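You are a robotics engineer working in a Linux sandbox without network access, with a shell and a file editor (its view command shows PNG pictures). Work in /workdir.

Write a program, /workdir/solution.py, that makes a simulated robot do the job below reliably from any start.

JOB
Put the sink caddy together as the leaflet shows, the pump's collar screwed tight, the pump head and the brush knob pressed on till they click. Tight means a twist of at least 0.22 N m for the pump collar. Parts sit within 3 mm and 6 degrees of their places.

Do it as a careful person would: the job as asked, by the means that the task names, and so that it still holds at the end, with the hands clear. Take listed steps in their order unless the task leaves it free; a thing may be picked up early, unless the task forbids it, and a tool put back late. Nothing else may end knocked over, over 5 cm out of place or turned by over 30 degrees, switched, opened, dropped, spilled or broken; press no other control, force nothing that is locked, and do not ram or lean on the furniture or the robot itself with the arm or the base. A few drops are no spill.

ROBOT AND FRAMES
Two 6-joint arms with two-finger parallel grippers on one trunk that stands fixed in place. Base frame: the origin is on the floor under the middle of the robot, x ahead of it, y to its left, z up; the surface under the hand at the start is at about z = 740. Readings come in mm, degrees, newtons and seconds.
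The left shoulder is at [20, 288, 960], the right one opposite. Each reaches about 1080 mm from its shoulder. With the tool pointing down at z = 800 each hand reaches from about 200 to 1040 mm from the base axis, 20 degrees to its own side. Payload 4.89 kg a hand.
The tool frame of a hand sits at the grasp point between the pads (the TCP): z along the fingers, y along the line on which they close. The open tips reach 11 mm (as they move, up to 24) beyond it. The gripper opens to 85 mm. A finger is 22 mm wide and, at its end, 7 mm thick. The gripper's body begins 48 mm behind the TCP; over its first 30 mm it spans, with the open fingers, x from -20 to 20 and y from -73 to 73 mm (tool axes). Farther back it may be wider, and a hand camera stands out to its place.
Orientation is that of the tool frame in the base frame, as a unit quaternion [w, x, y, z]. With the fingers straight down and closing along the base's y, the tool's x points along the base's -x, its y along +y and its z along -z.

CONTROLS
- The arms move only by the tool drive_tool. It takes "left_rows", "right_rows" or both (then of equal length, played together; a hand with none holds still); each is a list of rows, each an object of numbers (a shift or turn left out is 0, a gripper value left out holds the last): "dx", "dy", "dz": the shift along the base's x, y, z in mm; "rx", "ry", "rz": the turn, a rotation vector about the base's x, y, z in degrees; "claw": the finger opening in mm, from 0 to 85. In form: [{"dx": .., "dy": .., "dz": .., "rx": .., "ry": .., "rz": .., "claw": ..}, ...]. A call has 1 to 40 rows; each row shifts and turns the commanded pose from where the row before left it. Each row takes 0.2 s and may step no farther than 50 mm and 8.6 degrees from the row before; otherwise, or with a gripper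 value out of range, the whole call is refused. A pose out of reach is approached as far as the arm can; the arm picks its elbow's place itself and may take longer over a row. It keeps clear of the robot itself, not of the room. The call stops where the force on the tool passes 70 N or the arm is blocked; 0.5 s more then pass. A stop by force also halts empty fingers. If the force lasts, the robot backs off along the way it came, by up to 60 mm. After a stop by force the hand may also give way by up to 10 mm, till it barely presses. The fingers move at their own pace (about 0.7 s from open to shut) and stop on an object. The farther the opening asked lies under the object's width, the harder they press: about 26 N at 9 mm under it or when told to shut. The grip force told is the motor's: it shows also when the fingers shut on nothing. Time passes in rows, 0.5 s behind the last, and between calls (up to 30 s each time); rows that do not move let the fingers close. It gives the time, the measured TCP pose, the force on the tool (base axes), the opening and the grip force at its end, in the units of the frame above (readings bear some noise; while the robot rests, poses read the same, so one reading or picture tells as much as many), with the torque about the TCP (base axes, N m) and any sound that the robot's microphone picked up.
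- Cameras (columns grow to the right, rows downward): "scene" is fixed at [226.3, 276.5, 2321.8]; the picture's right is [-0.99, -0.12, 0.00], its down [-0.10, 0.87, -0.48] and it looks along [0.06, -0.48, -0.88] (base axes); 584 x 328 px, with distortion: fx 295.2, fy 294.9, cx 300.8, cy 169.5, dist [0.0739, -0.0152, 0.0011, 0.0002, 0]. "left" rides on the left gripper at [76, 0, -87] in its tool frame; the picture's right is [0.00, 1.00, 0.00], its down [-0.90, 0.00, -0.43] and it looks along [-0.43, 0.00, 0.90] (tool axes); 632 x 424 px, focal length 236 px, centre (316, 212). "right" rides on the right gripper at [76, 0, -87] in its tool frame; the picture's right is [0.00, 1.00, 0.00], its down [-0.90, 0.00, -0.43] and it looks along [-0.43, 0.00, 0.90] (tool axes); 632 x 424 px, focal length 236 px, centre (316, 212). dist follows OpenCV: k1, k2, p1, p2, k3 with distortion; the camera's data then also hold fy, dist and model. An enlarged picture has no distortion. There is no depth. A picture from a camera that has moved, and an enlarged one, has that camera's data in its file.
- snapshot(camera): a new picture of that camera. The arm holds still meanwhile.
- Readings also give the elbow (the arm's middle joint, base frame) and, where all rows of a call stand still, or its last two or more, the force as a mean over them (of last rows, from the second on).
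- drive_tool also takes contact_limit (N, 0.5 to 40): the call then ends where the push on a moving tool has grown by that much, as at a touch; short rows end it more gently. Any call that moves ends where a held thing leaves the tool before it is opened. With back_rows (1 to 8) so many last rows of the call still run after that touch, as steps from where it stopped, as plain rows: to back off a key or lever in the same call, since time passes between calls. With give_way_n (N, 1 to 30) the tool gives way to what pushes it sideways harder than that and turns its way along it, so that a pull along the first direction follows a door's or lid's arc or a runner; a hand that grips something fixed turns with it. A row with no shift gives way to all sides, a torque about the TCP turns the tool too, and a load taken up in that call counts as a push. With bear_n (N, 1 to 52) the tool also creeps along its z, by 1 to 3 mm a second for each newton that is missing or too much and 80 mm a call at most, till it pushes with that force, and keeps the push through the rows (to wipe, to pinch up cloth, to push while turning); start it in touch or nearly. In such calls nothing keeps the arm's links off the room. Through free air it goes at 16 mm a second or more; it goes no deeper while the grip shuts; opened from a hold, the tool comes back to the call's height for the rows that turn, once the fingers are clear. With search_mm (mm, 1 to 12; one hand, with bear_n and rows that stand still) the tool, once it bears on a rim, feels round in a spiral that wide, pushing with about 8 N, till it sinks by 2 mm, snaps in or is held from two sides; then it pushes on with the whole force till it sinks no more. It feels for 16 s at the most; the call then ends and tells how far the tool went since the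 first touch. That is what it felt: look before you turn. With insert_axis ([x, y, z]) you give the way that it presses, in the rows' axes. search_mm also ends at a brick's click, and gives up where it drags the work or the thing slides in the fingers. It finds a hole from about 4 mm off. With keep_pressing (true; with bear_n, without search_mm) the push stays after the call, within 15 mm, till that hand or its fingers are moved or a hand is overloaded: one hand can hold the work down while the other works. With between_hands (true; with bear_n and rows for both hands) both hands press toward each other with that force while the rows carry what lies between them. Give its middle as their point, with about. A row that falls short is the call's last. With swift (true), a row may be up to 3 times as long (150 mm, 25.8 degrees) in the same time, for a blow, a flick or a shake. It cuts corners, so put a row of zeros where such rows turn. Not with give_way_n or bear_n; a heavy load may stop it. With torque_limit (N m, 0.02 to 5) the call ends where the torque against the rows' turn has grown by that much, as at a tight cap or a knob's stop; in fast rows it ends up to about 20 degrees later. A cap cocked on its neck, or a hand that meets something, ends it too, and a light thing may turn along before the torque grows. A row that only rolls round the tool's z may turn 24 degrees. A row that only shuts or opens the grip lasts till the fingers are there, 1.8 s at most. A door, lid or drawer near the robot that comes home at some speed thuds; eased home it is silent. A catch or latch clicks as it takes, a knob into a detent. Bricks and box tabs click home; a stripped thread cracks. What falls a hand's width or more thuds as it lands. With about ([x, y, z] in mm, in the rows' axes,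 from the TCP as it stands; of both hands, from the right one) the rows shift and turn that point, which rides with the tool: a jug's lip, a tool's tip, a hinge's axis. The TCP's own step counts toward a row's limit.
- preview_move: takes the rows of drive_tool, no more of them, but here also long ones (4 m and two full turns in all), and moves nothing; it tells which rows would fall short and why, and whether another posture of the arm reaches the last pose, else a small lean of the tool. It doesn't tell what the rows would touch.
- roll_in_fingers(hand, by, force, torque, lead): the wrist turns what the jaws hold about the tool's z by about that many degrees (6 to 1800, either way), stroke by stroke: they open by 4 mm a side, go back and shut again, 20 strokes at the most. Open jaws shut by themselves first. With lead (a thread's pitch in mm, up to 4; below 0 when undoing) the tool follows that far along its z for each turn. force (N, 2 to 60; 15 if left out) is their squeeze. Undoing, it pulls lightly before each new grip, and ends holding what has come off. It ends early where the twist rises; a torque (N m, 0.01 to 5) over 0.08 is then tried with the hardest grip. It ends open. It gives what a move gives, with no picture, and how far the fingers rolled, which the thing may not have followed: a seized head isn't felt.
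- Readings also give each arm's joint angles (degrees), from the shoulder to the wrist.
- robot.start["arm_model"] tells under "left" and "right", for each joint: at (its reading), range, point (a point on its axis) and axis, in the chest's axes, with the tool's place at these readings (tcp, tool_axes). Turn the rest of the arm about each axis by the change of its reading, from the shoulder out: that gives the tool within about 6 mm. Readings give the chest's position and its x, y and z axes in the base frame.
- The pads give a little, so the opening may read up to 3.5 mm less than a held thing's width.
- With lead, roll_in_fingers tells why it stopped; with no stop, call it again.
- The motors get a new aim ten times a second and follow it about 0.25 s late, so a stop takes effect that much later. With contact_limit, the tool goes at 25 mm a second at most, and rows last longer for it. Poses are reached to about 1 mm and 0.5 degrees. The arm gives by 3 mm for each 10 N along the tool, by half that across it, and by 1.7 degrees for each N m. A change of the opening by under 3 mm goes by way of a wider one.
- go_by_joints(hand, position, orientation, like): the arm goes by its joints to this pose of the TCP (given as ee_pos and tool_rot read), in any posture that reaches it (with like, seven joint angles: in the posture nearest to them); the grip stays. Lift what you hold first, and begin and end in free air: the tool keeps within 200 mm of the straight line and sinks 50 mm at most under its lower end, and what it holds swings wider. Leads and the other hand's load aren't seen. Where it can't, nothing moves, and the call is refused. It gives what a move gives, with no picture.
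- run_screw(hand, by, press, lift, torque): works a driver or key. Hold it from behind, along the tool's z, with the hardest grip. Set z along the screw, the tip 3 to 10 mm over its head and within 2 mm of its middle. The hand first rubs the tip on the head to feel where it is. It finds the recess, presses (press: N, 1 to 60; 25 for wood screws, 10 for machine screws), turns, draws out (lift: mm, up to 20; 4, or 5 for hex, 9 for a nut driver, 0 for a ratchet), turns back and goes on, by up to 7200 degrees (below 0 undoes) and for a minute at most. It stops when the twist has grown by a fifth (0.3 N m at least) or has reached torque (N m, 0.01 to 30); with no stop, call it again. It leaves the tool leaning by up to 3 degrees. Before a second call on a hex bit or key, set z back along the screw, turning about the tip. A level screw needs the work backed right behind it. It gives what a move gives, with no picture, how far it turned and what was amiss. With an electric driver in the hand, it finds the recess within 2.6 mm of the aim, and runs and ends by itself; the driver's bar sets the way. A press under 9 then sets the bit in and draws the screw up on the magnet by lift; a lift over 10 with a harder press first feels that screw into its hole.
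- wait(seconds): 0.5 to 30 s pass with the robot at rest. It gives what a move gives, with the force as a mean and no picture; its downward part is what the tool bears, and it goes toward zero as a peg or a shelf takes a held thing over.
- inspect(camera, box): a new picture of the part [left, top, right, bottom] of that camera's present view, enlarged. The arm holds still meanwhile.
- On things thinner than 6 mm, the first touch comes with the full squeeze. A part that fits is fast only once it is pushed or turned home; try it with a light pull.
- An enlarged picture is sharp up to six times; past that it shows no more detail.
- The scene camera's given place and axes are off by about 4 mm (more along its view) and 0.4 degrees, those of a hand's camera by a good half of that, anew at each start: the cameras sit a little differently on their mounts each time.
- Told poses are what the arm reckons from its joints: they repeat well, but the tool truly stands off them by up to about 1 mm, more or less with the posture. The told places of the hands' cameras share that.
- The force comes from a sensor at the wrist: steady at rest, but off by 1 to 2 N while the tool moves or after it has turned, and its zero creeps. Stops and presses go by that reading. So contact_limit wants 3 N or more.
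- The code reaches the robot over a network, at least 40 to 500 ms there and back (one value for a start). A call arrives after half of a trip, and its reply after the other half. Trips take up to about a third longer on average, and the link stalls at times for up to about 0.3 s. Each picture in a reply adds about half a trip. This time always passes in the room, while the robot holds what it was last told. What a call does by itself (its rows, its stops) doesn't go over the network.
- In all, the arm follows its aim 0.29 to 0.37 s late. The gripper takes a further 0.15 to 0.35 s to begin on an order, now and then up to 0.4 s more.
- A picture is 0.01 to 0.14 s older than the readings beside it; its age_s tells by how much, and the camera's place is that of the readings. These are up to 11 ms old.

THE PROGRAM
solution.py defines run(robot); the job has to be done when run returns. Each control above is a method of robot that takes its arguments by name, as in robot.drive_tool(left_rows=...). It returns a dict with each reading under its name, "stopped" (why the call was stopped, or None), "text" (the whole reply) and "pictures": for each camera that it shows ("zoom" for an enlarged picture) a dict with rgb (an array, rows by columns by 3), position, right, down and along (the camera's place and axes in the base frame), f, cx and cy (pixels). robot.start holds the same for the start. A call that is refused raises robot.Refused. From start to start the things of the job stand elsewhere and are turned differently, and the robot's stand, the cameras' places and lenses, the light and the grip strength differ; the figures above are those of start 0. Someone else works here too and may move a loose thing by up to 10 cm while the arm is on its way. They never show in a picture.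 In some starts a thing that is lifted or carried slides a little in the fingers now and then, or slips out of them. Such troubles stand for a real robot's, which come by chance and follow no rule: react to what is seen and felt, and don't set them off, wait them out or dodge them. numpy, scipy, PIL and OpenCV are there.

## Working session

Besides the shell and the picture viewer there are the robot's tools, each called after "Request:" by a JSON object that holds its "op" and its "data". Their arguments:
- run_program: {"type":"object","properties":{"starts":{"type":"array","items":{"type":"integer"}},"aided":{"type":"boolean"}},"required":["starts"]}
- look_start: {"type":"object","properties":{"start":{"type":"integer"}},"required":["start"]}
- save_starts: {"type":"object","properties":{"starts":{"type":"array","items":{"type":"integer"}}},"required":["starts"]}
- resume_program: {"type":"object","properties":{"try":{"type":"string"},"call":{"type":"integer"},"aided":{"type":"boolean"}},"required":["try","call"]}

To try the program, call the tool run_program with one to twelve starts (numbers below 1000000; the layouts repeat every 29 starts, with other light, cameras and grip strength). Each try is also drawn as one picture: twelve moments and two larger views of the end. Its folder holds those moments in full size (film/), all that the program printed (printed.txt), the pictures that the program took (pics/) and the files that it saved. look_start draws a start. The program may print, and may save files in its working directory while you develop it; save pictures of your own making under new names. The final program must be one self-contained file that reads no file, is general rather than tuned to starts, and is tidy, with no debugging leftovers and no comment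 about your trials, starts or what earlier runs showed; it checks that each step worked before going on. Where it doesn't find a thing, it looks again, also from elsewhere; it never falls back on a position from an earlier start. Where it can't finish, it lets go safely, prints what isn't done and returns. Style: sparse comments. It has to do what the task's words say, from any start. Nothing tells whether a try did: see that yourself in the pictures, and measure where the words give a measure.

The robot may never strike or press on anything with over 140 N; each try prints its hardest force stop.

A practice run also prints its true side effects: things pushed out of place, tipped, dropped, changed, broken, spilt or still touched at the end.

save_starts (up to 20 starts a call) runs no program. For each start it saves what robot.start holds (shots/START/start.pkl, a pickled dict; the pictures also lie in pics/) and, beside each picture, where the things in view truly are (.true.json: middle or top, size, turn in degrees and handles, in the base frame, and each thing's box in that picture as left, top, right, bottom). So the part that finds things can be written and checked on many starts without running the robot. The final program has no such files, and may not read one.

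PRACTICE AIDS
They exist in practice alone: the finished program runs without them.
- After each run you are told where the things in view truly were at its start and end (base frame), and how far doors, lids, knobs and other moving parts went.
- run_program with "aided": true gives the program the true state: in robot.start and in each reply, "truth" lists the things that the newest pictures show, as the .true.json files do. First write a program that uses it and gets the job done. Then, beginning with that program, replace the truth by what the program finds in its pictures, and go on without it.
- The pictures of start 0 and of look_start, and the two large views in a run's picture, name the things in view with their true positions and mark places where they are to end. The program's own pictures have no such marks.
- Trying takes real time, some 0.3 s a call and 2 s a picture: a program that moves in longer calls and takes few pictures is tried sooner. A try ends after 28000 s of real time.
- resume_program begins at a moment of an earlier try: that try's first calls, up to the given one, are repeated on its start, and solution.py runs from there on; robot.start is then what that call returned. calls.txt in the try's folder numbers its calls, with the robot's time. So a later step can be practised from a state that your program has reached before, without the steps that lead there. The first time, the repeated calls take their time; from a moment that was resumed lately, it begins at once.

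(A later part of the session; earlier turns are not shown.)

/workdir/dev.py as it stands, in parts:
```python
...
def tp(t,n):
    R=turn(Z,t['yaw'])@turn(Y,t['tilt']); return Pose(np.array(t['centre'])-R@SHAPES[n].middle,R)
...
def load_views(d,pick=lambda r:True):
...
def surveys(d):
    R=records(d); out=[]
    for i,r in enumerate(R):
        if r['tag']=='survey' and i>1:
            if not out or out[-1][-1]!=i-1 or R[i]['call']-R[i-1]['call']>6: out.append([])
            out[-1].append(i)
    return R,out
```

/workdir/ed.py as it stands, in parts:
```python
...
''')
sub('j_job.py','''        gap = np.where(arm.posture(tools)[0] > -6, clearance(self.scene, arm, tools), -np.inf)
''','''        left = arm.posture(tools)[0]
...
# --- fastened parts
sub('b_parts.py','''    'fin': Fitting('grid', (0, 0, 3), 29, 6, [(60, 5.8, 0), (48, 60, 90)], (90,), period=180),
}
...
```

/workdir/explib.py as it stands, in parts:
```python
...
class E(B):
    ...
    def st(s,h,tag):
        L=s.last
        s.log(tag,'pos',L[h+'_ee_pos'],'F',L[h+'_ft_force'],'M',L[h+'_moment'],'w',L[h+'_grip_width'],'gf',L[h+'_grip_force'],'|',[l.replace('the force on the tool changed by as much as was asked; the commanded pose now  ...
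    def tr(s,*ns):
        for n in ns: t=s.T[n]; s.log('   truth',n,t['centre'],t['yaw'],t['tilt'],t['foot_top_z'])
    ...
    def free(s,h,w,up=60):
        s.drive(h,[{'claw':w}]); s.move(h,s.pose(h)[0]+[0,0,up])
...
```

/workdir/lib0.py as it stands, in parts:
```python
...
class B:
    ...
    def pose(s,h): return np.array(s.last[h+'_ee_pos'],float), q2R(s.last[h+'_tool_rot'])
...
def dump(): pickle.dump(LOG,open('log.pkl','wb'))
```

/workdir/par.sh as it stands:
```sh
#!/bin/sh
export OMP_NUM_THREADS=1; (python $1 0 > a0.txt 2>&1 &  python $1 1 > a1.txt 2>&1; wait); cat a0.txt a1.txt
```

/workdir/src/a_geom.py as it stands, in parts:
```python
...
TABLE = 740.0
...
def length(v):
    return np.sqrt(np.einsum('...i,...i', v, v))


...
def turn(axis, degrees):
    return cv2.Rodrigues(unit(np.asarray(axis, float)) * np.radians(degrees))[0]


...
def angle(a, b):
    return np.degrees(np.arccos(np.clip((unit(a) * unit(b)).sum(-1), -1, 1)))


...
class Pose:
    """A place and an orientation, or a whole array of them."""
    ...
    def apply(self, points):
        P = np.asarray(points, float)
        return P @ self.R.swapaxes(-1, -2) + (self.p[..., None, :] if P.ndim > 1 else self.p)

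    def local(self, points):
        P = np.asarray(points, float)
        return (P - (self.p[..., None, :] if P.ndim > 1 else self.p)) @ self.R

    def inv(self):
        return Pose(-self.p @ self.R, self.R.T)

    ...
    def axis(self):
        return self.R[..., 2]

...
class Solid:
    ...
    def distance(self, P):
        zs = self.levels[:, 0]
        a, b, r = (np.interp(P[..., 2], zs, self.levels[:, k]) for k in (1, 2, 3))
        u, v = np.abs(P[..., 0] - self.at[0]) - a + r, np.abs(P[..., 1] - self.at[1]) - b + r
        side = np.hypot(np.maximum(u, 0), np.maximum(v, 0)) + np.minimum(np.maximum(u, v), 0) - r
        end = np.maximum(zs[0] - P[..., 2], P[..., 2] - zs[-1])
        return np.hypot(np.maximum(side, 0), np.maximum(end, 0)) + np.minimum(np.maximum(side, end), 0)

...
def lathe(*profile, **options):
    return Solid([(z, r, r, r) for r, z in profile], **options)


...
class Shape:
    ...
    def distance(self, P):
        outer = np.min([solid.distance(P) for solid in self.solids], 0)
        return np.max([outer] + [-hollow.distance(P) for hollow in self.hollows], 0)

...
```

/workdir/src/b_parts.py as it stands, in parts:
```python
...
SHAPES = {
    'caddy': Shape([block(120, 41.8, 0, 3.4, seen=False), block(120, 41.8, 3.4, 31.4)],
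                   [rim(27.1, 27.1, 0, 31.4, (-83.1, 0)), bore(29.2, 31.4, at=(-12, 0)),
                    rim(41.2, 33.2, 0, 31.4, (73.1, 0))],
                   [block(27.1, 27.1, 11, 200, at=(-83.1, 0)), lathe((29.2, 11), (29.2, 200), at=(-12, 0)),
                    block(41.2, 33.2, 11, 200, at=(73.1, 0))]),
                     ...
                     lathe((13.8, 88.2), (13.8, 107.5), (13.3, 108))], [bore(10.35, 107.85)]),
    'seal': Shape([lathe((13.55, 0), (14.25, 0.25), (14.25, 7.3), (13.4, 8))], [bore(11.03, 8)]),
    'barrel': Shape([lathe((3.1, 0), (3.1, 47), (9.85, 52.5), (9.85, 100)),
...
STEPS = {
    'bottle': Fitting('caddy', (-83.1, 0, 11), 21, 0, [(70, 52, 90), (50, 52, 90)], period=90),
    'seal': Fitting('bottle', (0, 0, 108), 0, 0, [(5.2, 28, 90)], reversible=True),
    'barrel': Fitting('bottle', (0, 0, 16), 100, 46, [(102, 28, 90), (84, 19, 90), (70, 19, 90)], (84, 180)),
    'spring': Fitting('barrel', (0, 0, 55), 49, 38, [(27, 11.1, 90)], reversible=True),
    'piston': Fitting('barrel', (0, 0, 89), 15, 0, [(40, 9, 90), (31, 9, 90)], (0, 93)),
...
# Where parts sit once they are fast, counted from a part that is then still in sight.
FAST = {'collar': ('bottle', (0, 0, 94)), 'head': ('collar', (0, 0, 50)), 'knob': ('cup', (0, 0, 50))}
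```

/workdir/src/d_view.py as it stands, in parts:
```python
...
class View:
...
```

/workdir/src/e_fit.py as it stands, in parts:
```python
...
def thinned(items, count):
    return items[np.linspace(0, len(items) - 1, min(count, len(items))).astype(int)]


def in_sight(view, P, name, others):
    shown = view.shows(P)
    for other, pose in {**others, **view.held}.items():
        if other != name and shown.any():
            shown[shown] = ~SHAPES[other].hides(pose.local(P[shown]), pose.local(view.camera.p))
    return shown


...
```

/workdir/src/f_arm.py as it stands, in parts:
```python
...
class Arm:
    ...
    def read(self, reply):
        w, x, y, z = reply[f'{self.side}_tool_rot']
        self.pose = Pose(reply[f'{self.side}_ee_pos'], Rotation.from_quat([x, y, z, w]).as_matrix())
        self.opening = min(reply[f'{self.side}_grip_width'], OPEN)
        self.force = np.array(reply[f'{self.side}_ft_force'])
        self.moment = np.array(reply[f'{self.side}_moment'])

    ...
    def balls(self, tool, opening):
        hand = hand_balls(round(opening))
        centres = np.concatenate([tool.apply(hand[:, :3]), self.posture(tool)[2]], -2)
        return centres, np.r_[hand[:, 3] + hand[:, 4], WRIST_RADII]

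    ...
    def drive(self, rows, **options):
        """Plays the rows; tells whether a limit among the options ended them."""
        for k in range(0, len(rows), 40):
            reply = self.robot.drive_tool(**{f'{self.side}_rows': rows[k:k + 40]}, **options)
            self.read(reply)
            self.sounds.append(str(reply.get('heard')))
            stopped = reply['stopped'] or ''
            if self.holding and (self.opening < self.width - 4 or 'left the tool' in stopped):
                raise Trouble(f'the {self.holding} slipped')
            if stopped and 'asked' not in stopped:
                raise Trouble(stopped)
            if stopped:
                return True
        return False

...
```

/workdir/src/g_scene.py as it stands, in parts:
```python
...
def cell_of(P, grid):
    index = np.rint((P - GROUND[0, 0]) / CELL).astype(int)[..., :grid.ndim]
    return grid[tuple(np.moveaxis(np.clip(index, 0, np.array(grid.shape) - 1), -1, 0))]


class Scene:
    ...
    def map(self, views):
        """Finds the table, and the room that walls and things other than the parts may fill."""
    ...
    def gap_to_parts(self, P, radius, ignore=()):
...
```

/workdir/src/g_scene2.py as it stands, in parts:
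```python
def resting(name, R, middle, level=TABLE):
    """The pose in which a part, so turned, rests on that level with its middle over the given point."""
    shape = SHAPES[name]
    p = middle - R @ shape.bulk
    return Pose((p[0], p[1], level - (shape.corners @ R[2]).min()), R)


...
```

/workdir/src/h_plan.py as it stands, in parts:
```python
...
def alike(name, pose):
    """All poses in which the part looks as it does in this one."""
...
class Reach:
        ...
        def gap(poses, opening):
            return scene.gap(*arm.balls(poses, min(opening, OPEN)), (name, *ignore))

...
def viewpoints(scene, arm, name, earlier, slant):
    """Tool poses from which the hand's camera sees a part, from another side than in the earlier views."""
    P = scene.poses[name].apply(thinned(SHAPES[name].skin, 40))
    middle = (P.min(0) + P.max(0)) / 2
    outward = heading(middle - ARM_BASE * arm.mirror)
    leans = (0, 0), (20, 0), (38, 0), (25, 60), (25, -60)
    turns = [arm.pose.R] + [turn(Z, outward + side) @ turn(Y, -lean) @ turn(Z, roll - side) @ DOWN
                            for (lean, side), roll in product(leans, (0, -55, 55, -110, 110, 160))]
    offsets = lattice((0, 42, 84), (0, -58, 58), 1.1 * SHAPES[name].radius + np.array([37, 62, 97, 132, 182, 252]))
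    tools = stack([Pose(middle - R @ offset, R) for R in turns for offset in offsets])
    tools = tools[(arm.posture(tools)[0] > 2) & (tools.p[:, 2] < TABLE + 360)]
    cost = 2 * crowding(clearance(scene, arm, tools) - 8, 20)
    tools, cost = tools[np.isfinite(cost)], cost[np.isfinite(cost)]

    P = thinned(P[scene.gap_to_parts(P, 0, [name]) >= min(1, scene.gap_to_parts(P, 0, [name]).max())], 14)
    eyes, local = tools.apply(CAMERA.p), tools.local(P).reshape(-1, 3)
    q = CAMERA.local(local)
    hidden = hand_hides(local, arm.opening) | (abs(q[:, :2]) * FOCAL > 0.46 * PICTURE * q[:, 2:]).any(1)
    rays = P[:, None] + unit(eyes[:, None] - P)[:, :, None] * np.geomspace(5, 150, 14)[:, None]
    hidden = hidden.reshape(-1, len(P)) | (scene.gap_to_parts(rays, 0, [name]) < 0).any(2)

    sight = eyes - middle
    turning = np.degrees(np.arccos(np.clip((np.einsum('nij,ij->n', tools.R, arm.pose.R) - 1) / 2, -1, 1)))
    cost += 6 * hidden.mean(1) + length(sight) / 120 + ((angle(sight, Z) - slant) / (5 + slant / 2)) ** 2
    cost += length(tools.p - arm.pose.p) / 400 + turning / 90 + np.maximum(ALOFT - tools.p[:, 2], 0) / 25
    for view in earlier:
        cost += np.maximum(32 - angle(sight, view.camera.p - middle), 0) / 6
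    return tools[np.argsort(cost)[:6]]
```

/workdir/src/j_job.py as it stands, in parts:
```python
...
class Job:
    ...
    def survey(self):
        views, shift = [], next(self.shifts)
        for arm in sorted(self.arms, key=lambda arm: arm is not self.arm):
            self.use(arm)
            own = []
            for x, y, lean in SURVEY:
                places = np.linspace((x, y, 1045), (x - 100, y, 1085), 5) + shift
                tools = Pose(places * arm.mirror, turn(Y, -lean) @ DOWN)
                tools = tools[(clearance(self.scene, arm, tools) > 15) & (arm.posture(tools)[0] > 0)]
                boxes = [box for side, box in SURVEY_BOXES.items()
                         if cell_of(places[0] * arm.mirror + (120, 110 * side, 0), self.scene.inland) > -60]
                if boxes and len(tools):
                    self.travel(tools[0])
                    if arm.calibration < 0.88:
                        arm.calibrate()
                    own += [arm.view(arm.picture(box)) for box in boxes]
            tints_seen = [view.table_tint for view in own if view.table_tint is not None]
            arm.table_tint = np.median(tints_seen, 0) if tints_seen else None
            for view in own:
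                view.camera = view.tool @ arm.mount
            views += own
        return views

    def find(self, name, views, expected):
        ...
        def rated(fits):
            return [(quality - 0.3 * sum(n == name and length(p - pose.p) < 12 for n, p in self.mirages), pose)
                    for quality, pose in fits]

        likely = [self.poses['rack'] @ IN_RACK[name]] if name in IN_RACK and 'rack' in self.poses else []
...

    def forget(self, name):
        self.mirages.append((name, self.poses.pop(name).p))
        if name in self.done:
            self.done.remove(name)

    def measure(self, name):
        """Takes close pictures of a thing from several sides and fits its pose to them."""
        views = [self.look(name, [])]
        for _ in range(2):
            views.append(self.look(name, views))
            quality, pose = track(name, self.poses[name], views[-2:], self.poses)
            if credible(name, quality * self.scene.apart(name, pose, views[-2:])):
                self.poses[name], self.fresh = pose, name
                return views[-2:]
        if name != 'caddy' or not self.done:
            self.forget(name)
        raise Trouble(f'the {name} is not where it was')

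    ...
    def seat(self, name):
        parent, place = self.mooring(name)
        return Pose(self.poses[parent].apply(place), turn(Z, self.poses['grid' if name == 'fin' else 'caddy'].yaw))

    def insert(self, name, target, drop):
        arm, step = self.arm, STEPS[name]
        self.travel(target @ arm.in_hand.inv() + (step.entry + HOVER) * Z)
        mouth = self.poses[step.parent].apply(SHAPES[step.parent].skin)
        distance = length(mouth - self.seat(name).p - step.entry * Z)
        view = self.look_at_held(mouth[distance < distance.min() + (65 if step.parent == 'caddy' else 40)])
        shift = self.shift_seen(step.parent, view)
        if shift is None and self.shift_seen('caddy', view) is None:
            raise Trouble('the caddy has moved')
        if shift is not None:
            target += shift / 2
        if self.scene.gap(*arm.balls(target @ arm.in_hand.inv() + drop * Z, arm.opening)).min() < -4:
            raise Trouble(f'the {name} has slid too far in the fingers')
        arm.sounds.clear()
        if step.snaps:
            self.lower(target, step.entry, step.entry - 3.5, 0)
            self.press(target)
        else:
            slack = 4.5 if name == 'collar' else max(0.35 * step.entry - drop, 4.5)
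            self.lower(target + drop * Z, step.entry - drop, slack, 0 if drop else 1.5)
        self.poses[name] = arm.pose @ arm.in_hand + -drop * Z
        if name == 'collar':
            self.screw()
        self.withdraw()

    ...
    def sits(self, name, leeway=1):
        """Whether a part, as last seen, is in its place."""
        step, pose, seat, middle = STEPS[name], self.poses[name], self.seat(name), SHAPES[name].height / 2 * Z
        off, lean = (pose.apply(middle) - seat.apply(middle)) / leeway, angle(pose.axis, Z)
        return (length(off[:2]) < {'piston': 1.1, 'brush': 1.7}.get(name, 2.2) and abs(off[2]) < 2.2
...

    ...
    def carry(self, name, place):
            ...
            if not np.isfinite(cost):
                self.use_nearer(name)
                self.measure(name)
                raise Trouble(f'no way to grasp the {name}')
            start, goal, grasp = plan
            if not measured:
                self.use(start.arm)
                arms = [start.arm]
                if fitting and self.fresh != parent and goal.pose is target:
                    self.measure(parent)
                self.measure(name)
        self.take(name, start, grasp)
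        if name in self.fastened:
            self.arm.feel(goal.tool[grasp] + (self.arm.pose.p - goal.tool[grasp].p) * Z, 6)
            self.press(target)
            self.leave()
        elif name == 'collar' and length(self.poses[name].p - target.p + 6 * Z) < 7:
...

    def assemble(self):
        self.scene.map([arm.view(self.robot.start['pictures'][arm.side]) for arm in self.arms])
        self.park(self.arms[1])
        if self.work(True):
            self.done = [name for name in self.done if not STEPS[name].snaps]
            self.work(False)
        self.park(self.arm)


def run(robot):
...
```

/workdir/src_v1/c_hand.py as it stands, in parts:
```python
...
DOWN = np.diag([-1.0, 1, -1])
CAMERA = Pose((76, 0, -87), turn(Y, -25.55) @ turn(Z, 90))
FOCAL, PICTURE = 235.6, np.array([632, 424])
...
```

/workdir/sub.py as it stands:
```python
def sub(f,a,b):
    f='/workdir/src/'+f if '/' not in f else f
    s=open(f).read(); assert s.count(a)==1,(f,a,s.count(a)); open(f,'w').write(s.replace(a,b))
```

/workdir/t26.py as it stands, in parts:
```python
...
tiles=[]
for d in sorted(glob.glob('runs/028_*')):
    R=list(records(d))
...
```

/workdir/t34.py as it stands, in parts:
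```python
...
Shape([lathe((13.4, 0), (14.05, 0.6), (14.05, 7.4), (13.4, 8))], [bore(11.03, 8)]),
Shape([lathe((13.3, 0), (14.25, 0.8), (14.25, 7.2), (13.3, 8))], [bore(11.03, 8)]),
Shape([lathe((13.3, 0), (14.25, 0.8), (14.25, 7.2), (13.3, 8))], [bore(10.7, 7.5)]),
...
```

```bash
cd /workdir && python - <<'E'
from sub import sub
sub('b_parts.py','lathe((13.55, 0), (14.25, 0.25), (14.25, 7.3), (13.4, 8))','lathe((13.3, 0), (14.25, 0.8), (14.25, 7.2), (13.3, 8))')
sub('j_job.py','step.entry - 3.5, 0)','step.entry - 2.3, 0)')
sub('j_job.py','''        return Pose(self.poses[parent].apply(place), turn(Z, self.poses['grid' if name == 'fin' else 'caddy'].yaw))
''','''        x, y, _ = self.poses[parent].apply(place)
        z = place[2] + (TABLE if parent == 'caddy' else self.seat(parent).p[2])
        return Pose((x, y, z), turn(Z, self.poses['grid' if name == 'fin' else 'caddy'].yaw))
''')
E
grep -h -A6 "pick knob" runs/028*/log.txt runs/03[23]*/log.txt | grep "feel 4" | sed 's/.*left//; s/F.*foot//; s/  */ /g' | tr '\n' ';'
cat > mock.py <<'E'
# fuzzes the job's logic against a kinematic robot with true perception and random troubles
exec(open('dev.py').read())
import traceback
RUNS=sorted(glob.glob('runs/028_*')+glob.glob('runs/03[23]_*'))
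real_map=Scene.map
class W: pass
def mid(n,p): return p.apply(SHAPES[n].middle)
def noisy(p): return p+W.rng.normal(0,.25,3)
def near(n,p,d): return n in W.T and length(mid(n,p)-mid(n,W.T[n]))<d and W.rng.random()>.02*W.k
def same(n,p):
    t=W.T[n]
    if n not in STEPS: return noisy(t)
    A=alike(n,t); return noisy(A[int(np.einsum('nij,ij->n',A.R,p.R).argmax())])
def covered(n): return n in('spring','seal','barrel') and W.seated(n) and (n=='spring' or W.seated('collar',12))
def track(n,p,v,o): return (.8,same(n,p)) if near(n,p,14) and not covered(n) else (.05,p)
def refine(n,p,f,v,o,s): return (.8,Pose(same(n,p).p,p.R)) if near(n,p,4) and not covered(n) else (.05,p)
def track_held(n,p,v,o,b=False): return .8,Pose(p.p+mid(n,W.T[n])-mid(n,p),p.R)
def sightings(sc,n,v,e):
    if W.rng.random()<.03*W.k: yield [(.6,resting(n,np.eye(3),W.spot()))]
    elif not covered(n) and W.T[n].apply(SHAPES[n].corners)[:,2].min()<TABLE+40 and W.rng.random()>.03*W.k: yield [(.8,noisy(W.T[n]))]
def coil_shows(b,v): return 1*W.seated('spring')
def best_views(v,*a): return v[:2]
Scene.apart=lambda *a:1
def _map(s,v): s.inland,s.field=W.scene.inland,W.scene.field
Scene.map=_map
Arm.calibrate=lambda s:setattr(s,'calibration',1)
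def _init(s,p,tool,m,o,t=None):
    s.f,s.centre,s.size,s.tool,s.camera,s.opening,s.held,s.table_tint=FOCAL,PICTURE/2,PICTURE,tool,tool@m,o,{},None
real_init=View.__init__
def sights(views,n,p,o,c): return [v for v in views if in_sight(v,p.apply(thinned(SHAPES[n].skin,20)),n,o).mean()>.15]
def seat_of(n):
    st=STEPS[n]; p=W.T[st.parent]; return p.apply(st.seat)-(n=='collar')*min(W.screwed/120,9)*Z
W.seated=staticmethod(lambda n,d=4:length(mid(n,W.T[n])-SHAPES[n].middle[2]*Z-seat_of(n))<d+14*(n=='head') and (STEPS[n].parent=='caddy' or W.seated(STEPS[n].parent)))
class Fake:
    class Refused(Exception): pass
    def __init__(s):
        s.pose={'left':Pose((545,133,1049),DOWN),'right':Pose((605,-280,1008),DOWN)}; s.open={'left':85.,'right':85.}; s.held=None; s.calls=0; s.M=0; s.worst=(0,); s.start=s.reply()
    def pic(s,k):
        R=(s.pose[k]@CAMERA).R; return dict(rgb=np.full((2,2,3),128),right=R[:,0],down=R[:,1],along=R[:,2])
    def reply(s,**k):
        r=dict(stopped=None,pictures={a:s.pic(a) for a in s.pose})
        for a,p in s.pose.items():
            x,y,z,w=Rotation.from_matrix(np.array(p.R)).as_quat(); r.update({a+'_tool_rot':[w,x,y,z],a+'_ee_pos':list(p.p),a+'_grip_width':s.open[a],a+'_ft_force':[0,0,0],a+'_moment':[0,0,s.M if s.held else 0]})
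        return {**r,**k}
    def inspect(s,camera,box):
        s.calls+=1; assert np.isfinite(box).all() and 0<=box[0]<box[2]<=632.001 and 0<=box[1]<box[3]<=424.001,box
        if W.rng.random()<.004*W.k and s.calls>40:
            n=W.rng.choice([n for n in ['caddy',*STEPS] if (n=='caddy' or not W.seated(n,12)) and (not s.held or s.held[0]!=n)]); W.note.append('move '+n)
            G=[n]+[m for m in STEPS if n=='caddy' and W.seated(m,12)]
            if not(s.held and s.held[0] in G):
                for _ in range(200):
                    d=turn(Z,W.rng.uniform(0,360))@X*W.rng.uniform(30,100)-(W.T[n].apply(SHAPES[n].corners)[:,2].min()-TABLE)*Z
                    if W.scene.gap_to_parts((W.T[n]+d).apply(SHAPES[n].skin),0,G).min()>4 and cell_of(W.T[n].p+d,W.scene.inland)>40 and cell_of(W.T[n].p+d,W.scene.field)>30: W.T.update({m:W.T[m]+d for m in G}); break
        return s.reply(pictures={'zoom':s.pic(camera)})
    def fall(s,n,wild):
        p=W.T[n]; st=STEPS[n]; s.held=None
        foot=p.p if p.axis[2]>0 or not st.reversible else p.apply(SHAPES[n].height*Z)
        if not wild and length((foot-seat_of(n))[:2])<3.5 and abs(p.axis[2])>.98:
            W.T[n]=p+(seat_of(n)-foot)*(1 if W.rng.random()>.05*W.k or n in FAST or n=='spring' else np.array([0,0,1]))+(n in('seal','brush'))*(W.rng.random()<.1*W.k)*3*X; return
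        if not wild and p.apply(SHAPES[n].corners)[:,2].min()<TABLE+28: W.T[n]=p+max(TABLE-p.apply(SHAPES[n].corners)[:,2].min(),0)*Z; return
        for k in range(999):
            W.T[n]=resting(n,turn(Z,W.rng.uniform(0,360))@turn(Y,W.rng.choice(st.rests)),p.p+W.rng.normal(0,20+k,3))
            if W.scene.gap_to_parts(W.T[n].apply(SHAPES[n].skin),0,[n]).min()>0 and cell_of(W.T[n].p,W.scene.inland)>30 and cell_of(W.T[n].p,W.scene.field)>30: break
        W.note.append('fell %s %d'%(n,angle(W.T[n].axis,Z)))
    def drive_tool(s,left_rows=None,right_rows=None,contact_limit=None,torque_limit=None):
        s.calls+=1; assert s.calls<6000; a='left' if left_rows else 'right'; rows=left_rows or right_rows; assert 0<len(rows)<=40; json.dumps([rows,contact_limit,torque_limit]); heard=None
        for row in rows:
            d,r=(np.array([row.get(k+c,0) for c in 'xyz'],float) for k in 'dr'); assert length(d)<=50 and length(r)<=8.6,row
            s.pose[a]=Pose(s.pose[a].p+d,Rotation.from_rotvec(r,degrees=True).as_matrix()@s.pose[a].R); arm=W.job.arms[a=='right']
            if length(d)+length(r):
                g=W.scene.gap(*arm.balls(s.pose[a],s.open[a]),[s.held[0]] if s.held else []).min()
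                if g<s.worst[0]: s.worst=(round(g,1),[f.name for f in traceback.extract_stack()[3:] if f.name not in('drive','follow','drive_tool','assemble','work')],s.calls)
            if 'claw' in row:
                assert 0<=row['claw']<=85
                if row['claw']==0:
                    c=s.pose[a].apply((0,0,15)); n=min(STEPS,key=lambda n:SHAPES[n].distance(W.T[n].local(c))-20*(n==W.want[0])); s.open[a]=0
                    if n==W.want[0] and min(x.distance(W.T[n].local(c)) for x in SHAPES[n].solids)<16 and W.rng.random()>.02*W.k: s.held=n,s.pose[a].inv()@W.T[n]; s.open[a]=float(W.want[1])
                else:
                    s.open[a]=row['claw']
                    if s.held: s.fall(s.held[0],False)
            if s.held:
                n=s.held[0]; W.T[n]=s.pose[a]@s.held[1]; on=W.seated(n,12)
                if n=='collar' and on:
                    W.screwed-=r[2]; s.M=.04+max(W.screwed-1060,0)*.015
                    if torque_limit and (s.M>torque_limit+.04 or W.rng.random()<.002*W.k): return s.reply(stopped='as asked')
                if STEPS[n].snaps and on and contact_limit and d[2]<0:
                    h=W.T[n].p[2]-seat_of(n)[2]
                    if contact_limit<5 and h<7: return s.reply(stopped='as asked')
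                    if h<.5:
                        if n not in W.snapped: W.snapped.add(n); heard='snap'
                        return s.reply(stopped='as asked',heard=heard)
                if not on and length(d)>5 and W.rng.random()<.002*W.k: s.fall(n,True); s.open[a]=0; return s.reply(stopped='the held thing left the tool')
                if not on and length(d)>5 and W.rng.random()<.003*W.k: s.held=n,s.pose[a].inv()@(W.T[n]+-W.rng.uniform(2,8)*Z)
            if contact_limit and length(d) and W.rng.random()<.004*W.k: return s.reply(stopped='as asked')
            if W.rng.random()<.0001*W.k: return s.reply(stopped='blocked')
        return s.reply()
_grip=Arm.grip
def grip(s,n,w): W.want=n,w; return _grip(s,n,w)
Arm.grip=grip
_ji=Job.__init__
def ji(s,r): _ji(s,r); W.job=s
Job.__init__=ji
say=print
def print(*a): W.note.append(' '.join(map(str,a)))
lo,hi=map(int,os.environ.get('SEEDS','0 8').split())
for seed in range(lo+int(sys.argv[1]),hi,2):
    d=RUNS[seed%len(RUNS)]; R,S=surveys(d); W.rng=np.random.default_rng(seed); W.k=float(os.environ.get('K',1)); W.note=[]; W.screwed=0; W.snapped=set()
    W.T={n:Pose(*p) for n,p in R[S[0][-1]+1]['poses'].items()}; tr=R[S[0][-1]]['truth']; del R
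    W.T={n:p if length(mid(n,p)-tr[n]['centre'])<9 else tp(tr[n],n) for n,p in W.T.items()}
    W.T={n:p+(TABLE-low)*(low<TABLE+3)*Z for n,p in W.T.items() for low in [p.apply(SHAPES[n].corners)[:,2].min()]}
    View.__init__=real_init; W.scene=Scene(); W.scene.poses=W.T; real_map(W.scene,[v for v in load_views(d,lambda r:r['id'] in S[0][:28]) if v.f<600]); View.__init__=_init
    W.spot=staticmethod(lambda:np.array([W.rng.uniform(650,900),W.rng.uniform(-300,300),TABLE]))
    r=Fake(); t=time.time()
    try: run(r)
    except Exception: W.note.append('CRASH '+traceback.format_exc()[-700:])
    bad=[n for n in STEPS if not W.seated(n)]; ok=W.note[-1]=='done' and not bad
    say(seed,d[-3:],r.calls,'%.0fs'%(time.time()-t),len(W.note),r.worst if r.worst[0]<-4 else '','' if ok else (bad[:1],W.note[-int(os.environ.get('N',7)):]),flush=True)
E
SEEDS="0 6" ./par.sh mock.py
```

```text
 [0.2 0.3 0.4] 61.9; [ 0. -0.5 0.6] 62.2; [-0.3 -0. 0.5] 61.5; [-0.2 0.2 1. ] 62.3; [0.8 0.4 1.3] 61.9; [-0.4 -0.2 1.2] 62.8; [-0.1 0.4 1.1] 63.5; [ 0.3 -0. 0.9] 61.8; [ 0.6 -0.1 1.5] 62.7; [0.6 0. 0.7] 61.2; [-0.3 0.2 1. ] 61.2; [-0. -0.2 1. ] 62.0; [-0.4 -0. 1.7] 61.9; [0.4 0.1 0.5] 60.8; [ 0.9 -0. 1.6] 61.6; [-0.2 0.2 0.5] 61.8; [0.8 0.5 1.6] 62.1;0 151 777 77s 9  
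2 156 809 44s 13 (np.float64(-23.3), ['recover', 'leave', 'withdraw', 'move'], 54) (['head'], ['barrel: the barrel is not where it was', 'barrel: the barrel is not where it was', 'barrel: the barrel is not where it was', 'barrel: the barrel is not where it was', 'barrel: the barrel is not where it was', 'barrel: the barrel is not where it was', 'not done: barrel, collar, head, cup, brush, knob, grid, fin'])
4 158 979 74s 16  (['fin'], ['move caddy', 'fin: no way to grasp the fin', 'fin: no way to grasp the fin', 'fin: no way to grasp the fin', 'fin: no way to grasp the fin', 'fin: no way to grasp the fin', 'not done: fin'])
1 154 649 70s 4 (np.float64(-10.3), ['recover', 'leave', 'withdraw', 'move'], 322) 
3 157 649 87s 8 (np.float64(-5.5), ['recover', 'leave', 'withdraw', 'move'], 503) 
5 160 657 35s 12  (['head'], ['head: no way to grasp the head', 'move brush', 'head: no way to grasp the head', 'head: no way to grasp the head', 'head: no way to grasp the head', 'head: no way to grasp the head', 'not done: head, cup, brush, knob, grid, fin'])
```

```bash
cd /workdir && python - <<'E'
from sub import sub
sub('j_job.py','''        x, y, _ = self.poses[parent].apply(place)
        z = place[2] + (TABLE if parent == 'caddy' else self.seat(parent).p[2])
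''','''        x, y, _ = self.poses[parent].apply(place)
        z = level_of(parent) + place[2]
''')
sub('b_parts.py',"""'knob': ('cup', (0, 0, 50))}
""","""'knob': ('cup', (0, 0, 50))}


def level_of(name):
    return level_of(STEPS[name].parent) + STEPS[name].seat[2] if name in STEPS else TABLE
""")
sub('j_job.py','''    def forget(self, name):
        self.mirages.append((name, self.poses.pop(name).p))
        if name in self.done:
            self.done.remove(name)
''','''    def disproved(self, name, pose):
        return sum(other == name and length(place - pose.p) < 12 for other, place in self.mirages)

    def forget(self, name):
        """Gives up the place of a thing; a fitted part, which may have moved with the caddy, gets a second chance."""
        self.mirages.append((name, self.poses[name].p))
        if name in self.done and self.disproved(name, self.poses[name]) > 1:
            self.done.remove(name)
        if name not in self.done and (name != 'caddy' or not self.done):
            del self.poses[name]
''')
sub('j_job.py','''        if name != 'caddy' or not self.done:
            self.forget(name)
        raise''','''        self.forget(name)
        raise''')
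sub('j_job.py','''            return [(quality - 0.3 * sum(n == name and length(p - pose.p) < 12 for n, p in self.mirages), pose)
                    for quality, pose in fits]
''','''            return [(quality - 0.3 * self.disproved(name, pose), pose) for quality, pose in fits]
''')
sub('j_job.py',"if fitting and self.fresh != parent and goal.pose is target:","if fitting and goal.pose is target and self.fresh != parent and not self.sits(name, 6):")
sub('/workdir/mock.py',"cell_of(W.T[n].p,W.scene.field)>30: break","cell_of(W.T[n].p,W.scene.field)>30 and s.free(W.T[n],n): break")
sub('/workdir/mock.py',"cell_of(W.T[n].p+d,W.scene.field)>30:","cell_of(W.T[n].p+d,W.scene.field)>30 and all(s.free(W.T[m]+d,m) for m in G):")
sub('/workdir/mock.py',"    def fall(","""    def free(s,p,n): return all((SHAPES[n].distance(p.local(c))-r).min()>5 for a in W.job.arms for c,r in [a.balls(s.pose[a.side],85)])
    def fall(""")
sub('/workdir/mock.py',"    say(seed,","    if not ok: pickle.dump(({n:(p.p,p.R) for n,p in W.job.poses.items()},W.scene.inland,W.scene.field,W.job.done),open('fail%d.pkl'%seed,'wb'))\n    W.note=[x for i,x in enumerate(W.note) if x not in W.note[max(i-1,0):i]]\n    say(seed,")
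sub('/workdir/mock.py',"(bad[:1],","([(n,W.T[n].p.round(),round(angle(W.T[n].axis,Z)),seat_of(n).round()) for n in bad[:1]],")
E
N=4 SEEDS="2 12" ./par.sh mock.py
```

```text
2 156 818 52s 7 (np.float64(-23.3), ['recover', 'leave', 'withdraw', 'move'], 54) ([('cup', array([ 796., -266.,  740.]), 0, array([815., -68., 751.]))], ['collar: the fingers missed the collar', 'collar: blocked', 'collar: the hand met something on its way to the collar', 'not done: head, cup, brush, knob, grid, fin'])
4 158 557 41s 4  ([('cup', array([ 920., -145.,  740.]), 0, array([ 797., -126.,  751.]))], ['move grid', 'head: blocked', 'head: the hand met something on its way to the head', 'not done: head, cup, brush, knob, grid, fin'])
6 161 772 52s 7  ([('cup', array([746., -68., 740.]), 0, array([ 862., -243.,  751.]))], ['seal: the fingers missed the seal', 'spring: the hand met something on its way to the spring', 'head: the hand met something on its way to the head', 'not done: head, cup, brush, knob, grid, fin'])
8 166 619 51s 4 (np.float64(-15.5), ['recover', 'leave', 'withdraw', 'move'], 298) ([('cup', array([642., -12., 740.]), 0, array([836.,   0., 751.]))], ['seal: the fingers missed the piston', 'collar: the fingers missed the collar', 'head: the hand met something on its way to the head', 'not done: head, cup, brush, knob, grid, fin'])
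10 174 597 51s 4  ([('cup', array([817., -88., 740.]), 0, array([ 681., -217.,  751.]))], ['collar: the hand met something on its way to the collar', 'head: the hand met something on its way to the head', 'move cup', 'not done: head, cup, brush, knob, grid, fin'])
3 157 574 47s 4  ([('cup', array([ 570., -176.,  740.]), 0, array([584., 221., 751.]))], ['move caddy', 'spring: the caddy has moved', 'head: the hand met something on its way to the head', 'not done: head, cup, brush, knob, grid, fin'])
5 160 657 40s 6  ([('head', array([755., 119., 753.]), 90, array([929., -83., 895.]))], ['head: no way to grasp the head', 'move brush', 'head: no way to grasp the head', 'not done: head, cup, brush, knob, grid, fin'])
7 162 533 37s 2  ([('cup', array([ 940., -169.,  740.]), 0, array([823.,  21., 751.]))], ['head: the hand met something on its way to the head', 'not done: head, cup, brush, knob, grid, fin'])
9 168 585 60s 5 (np.float64(-10.4), ['recover', 'leave', 'withdraw', 'move'], 502) ([('cup', array([733., -85., 740.]), 0, array([ 843., -213.,  751.]))], ['head: the hand met something on its way to the head', 'head: the fingers missed the head', 'move grid', 'not done: head, cup, brush, knob, grid, fin'])
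11 175 524 36s 4  ([('cup', array([ 690., -243.,  740.]), 0, array([791., -19., 751.]))], ['barrel: the barrel has moved', 'move caddy', 'head: the head is not where it was', 'not done: head, cup, brush, knob, grid, fin'])
```

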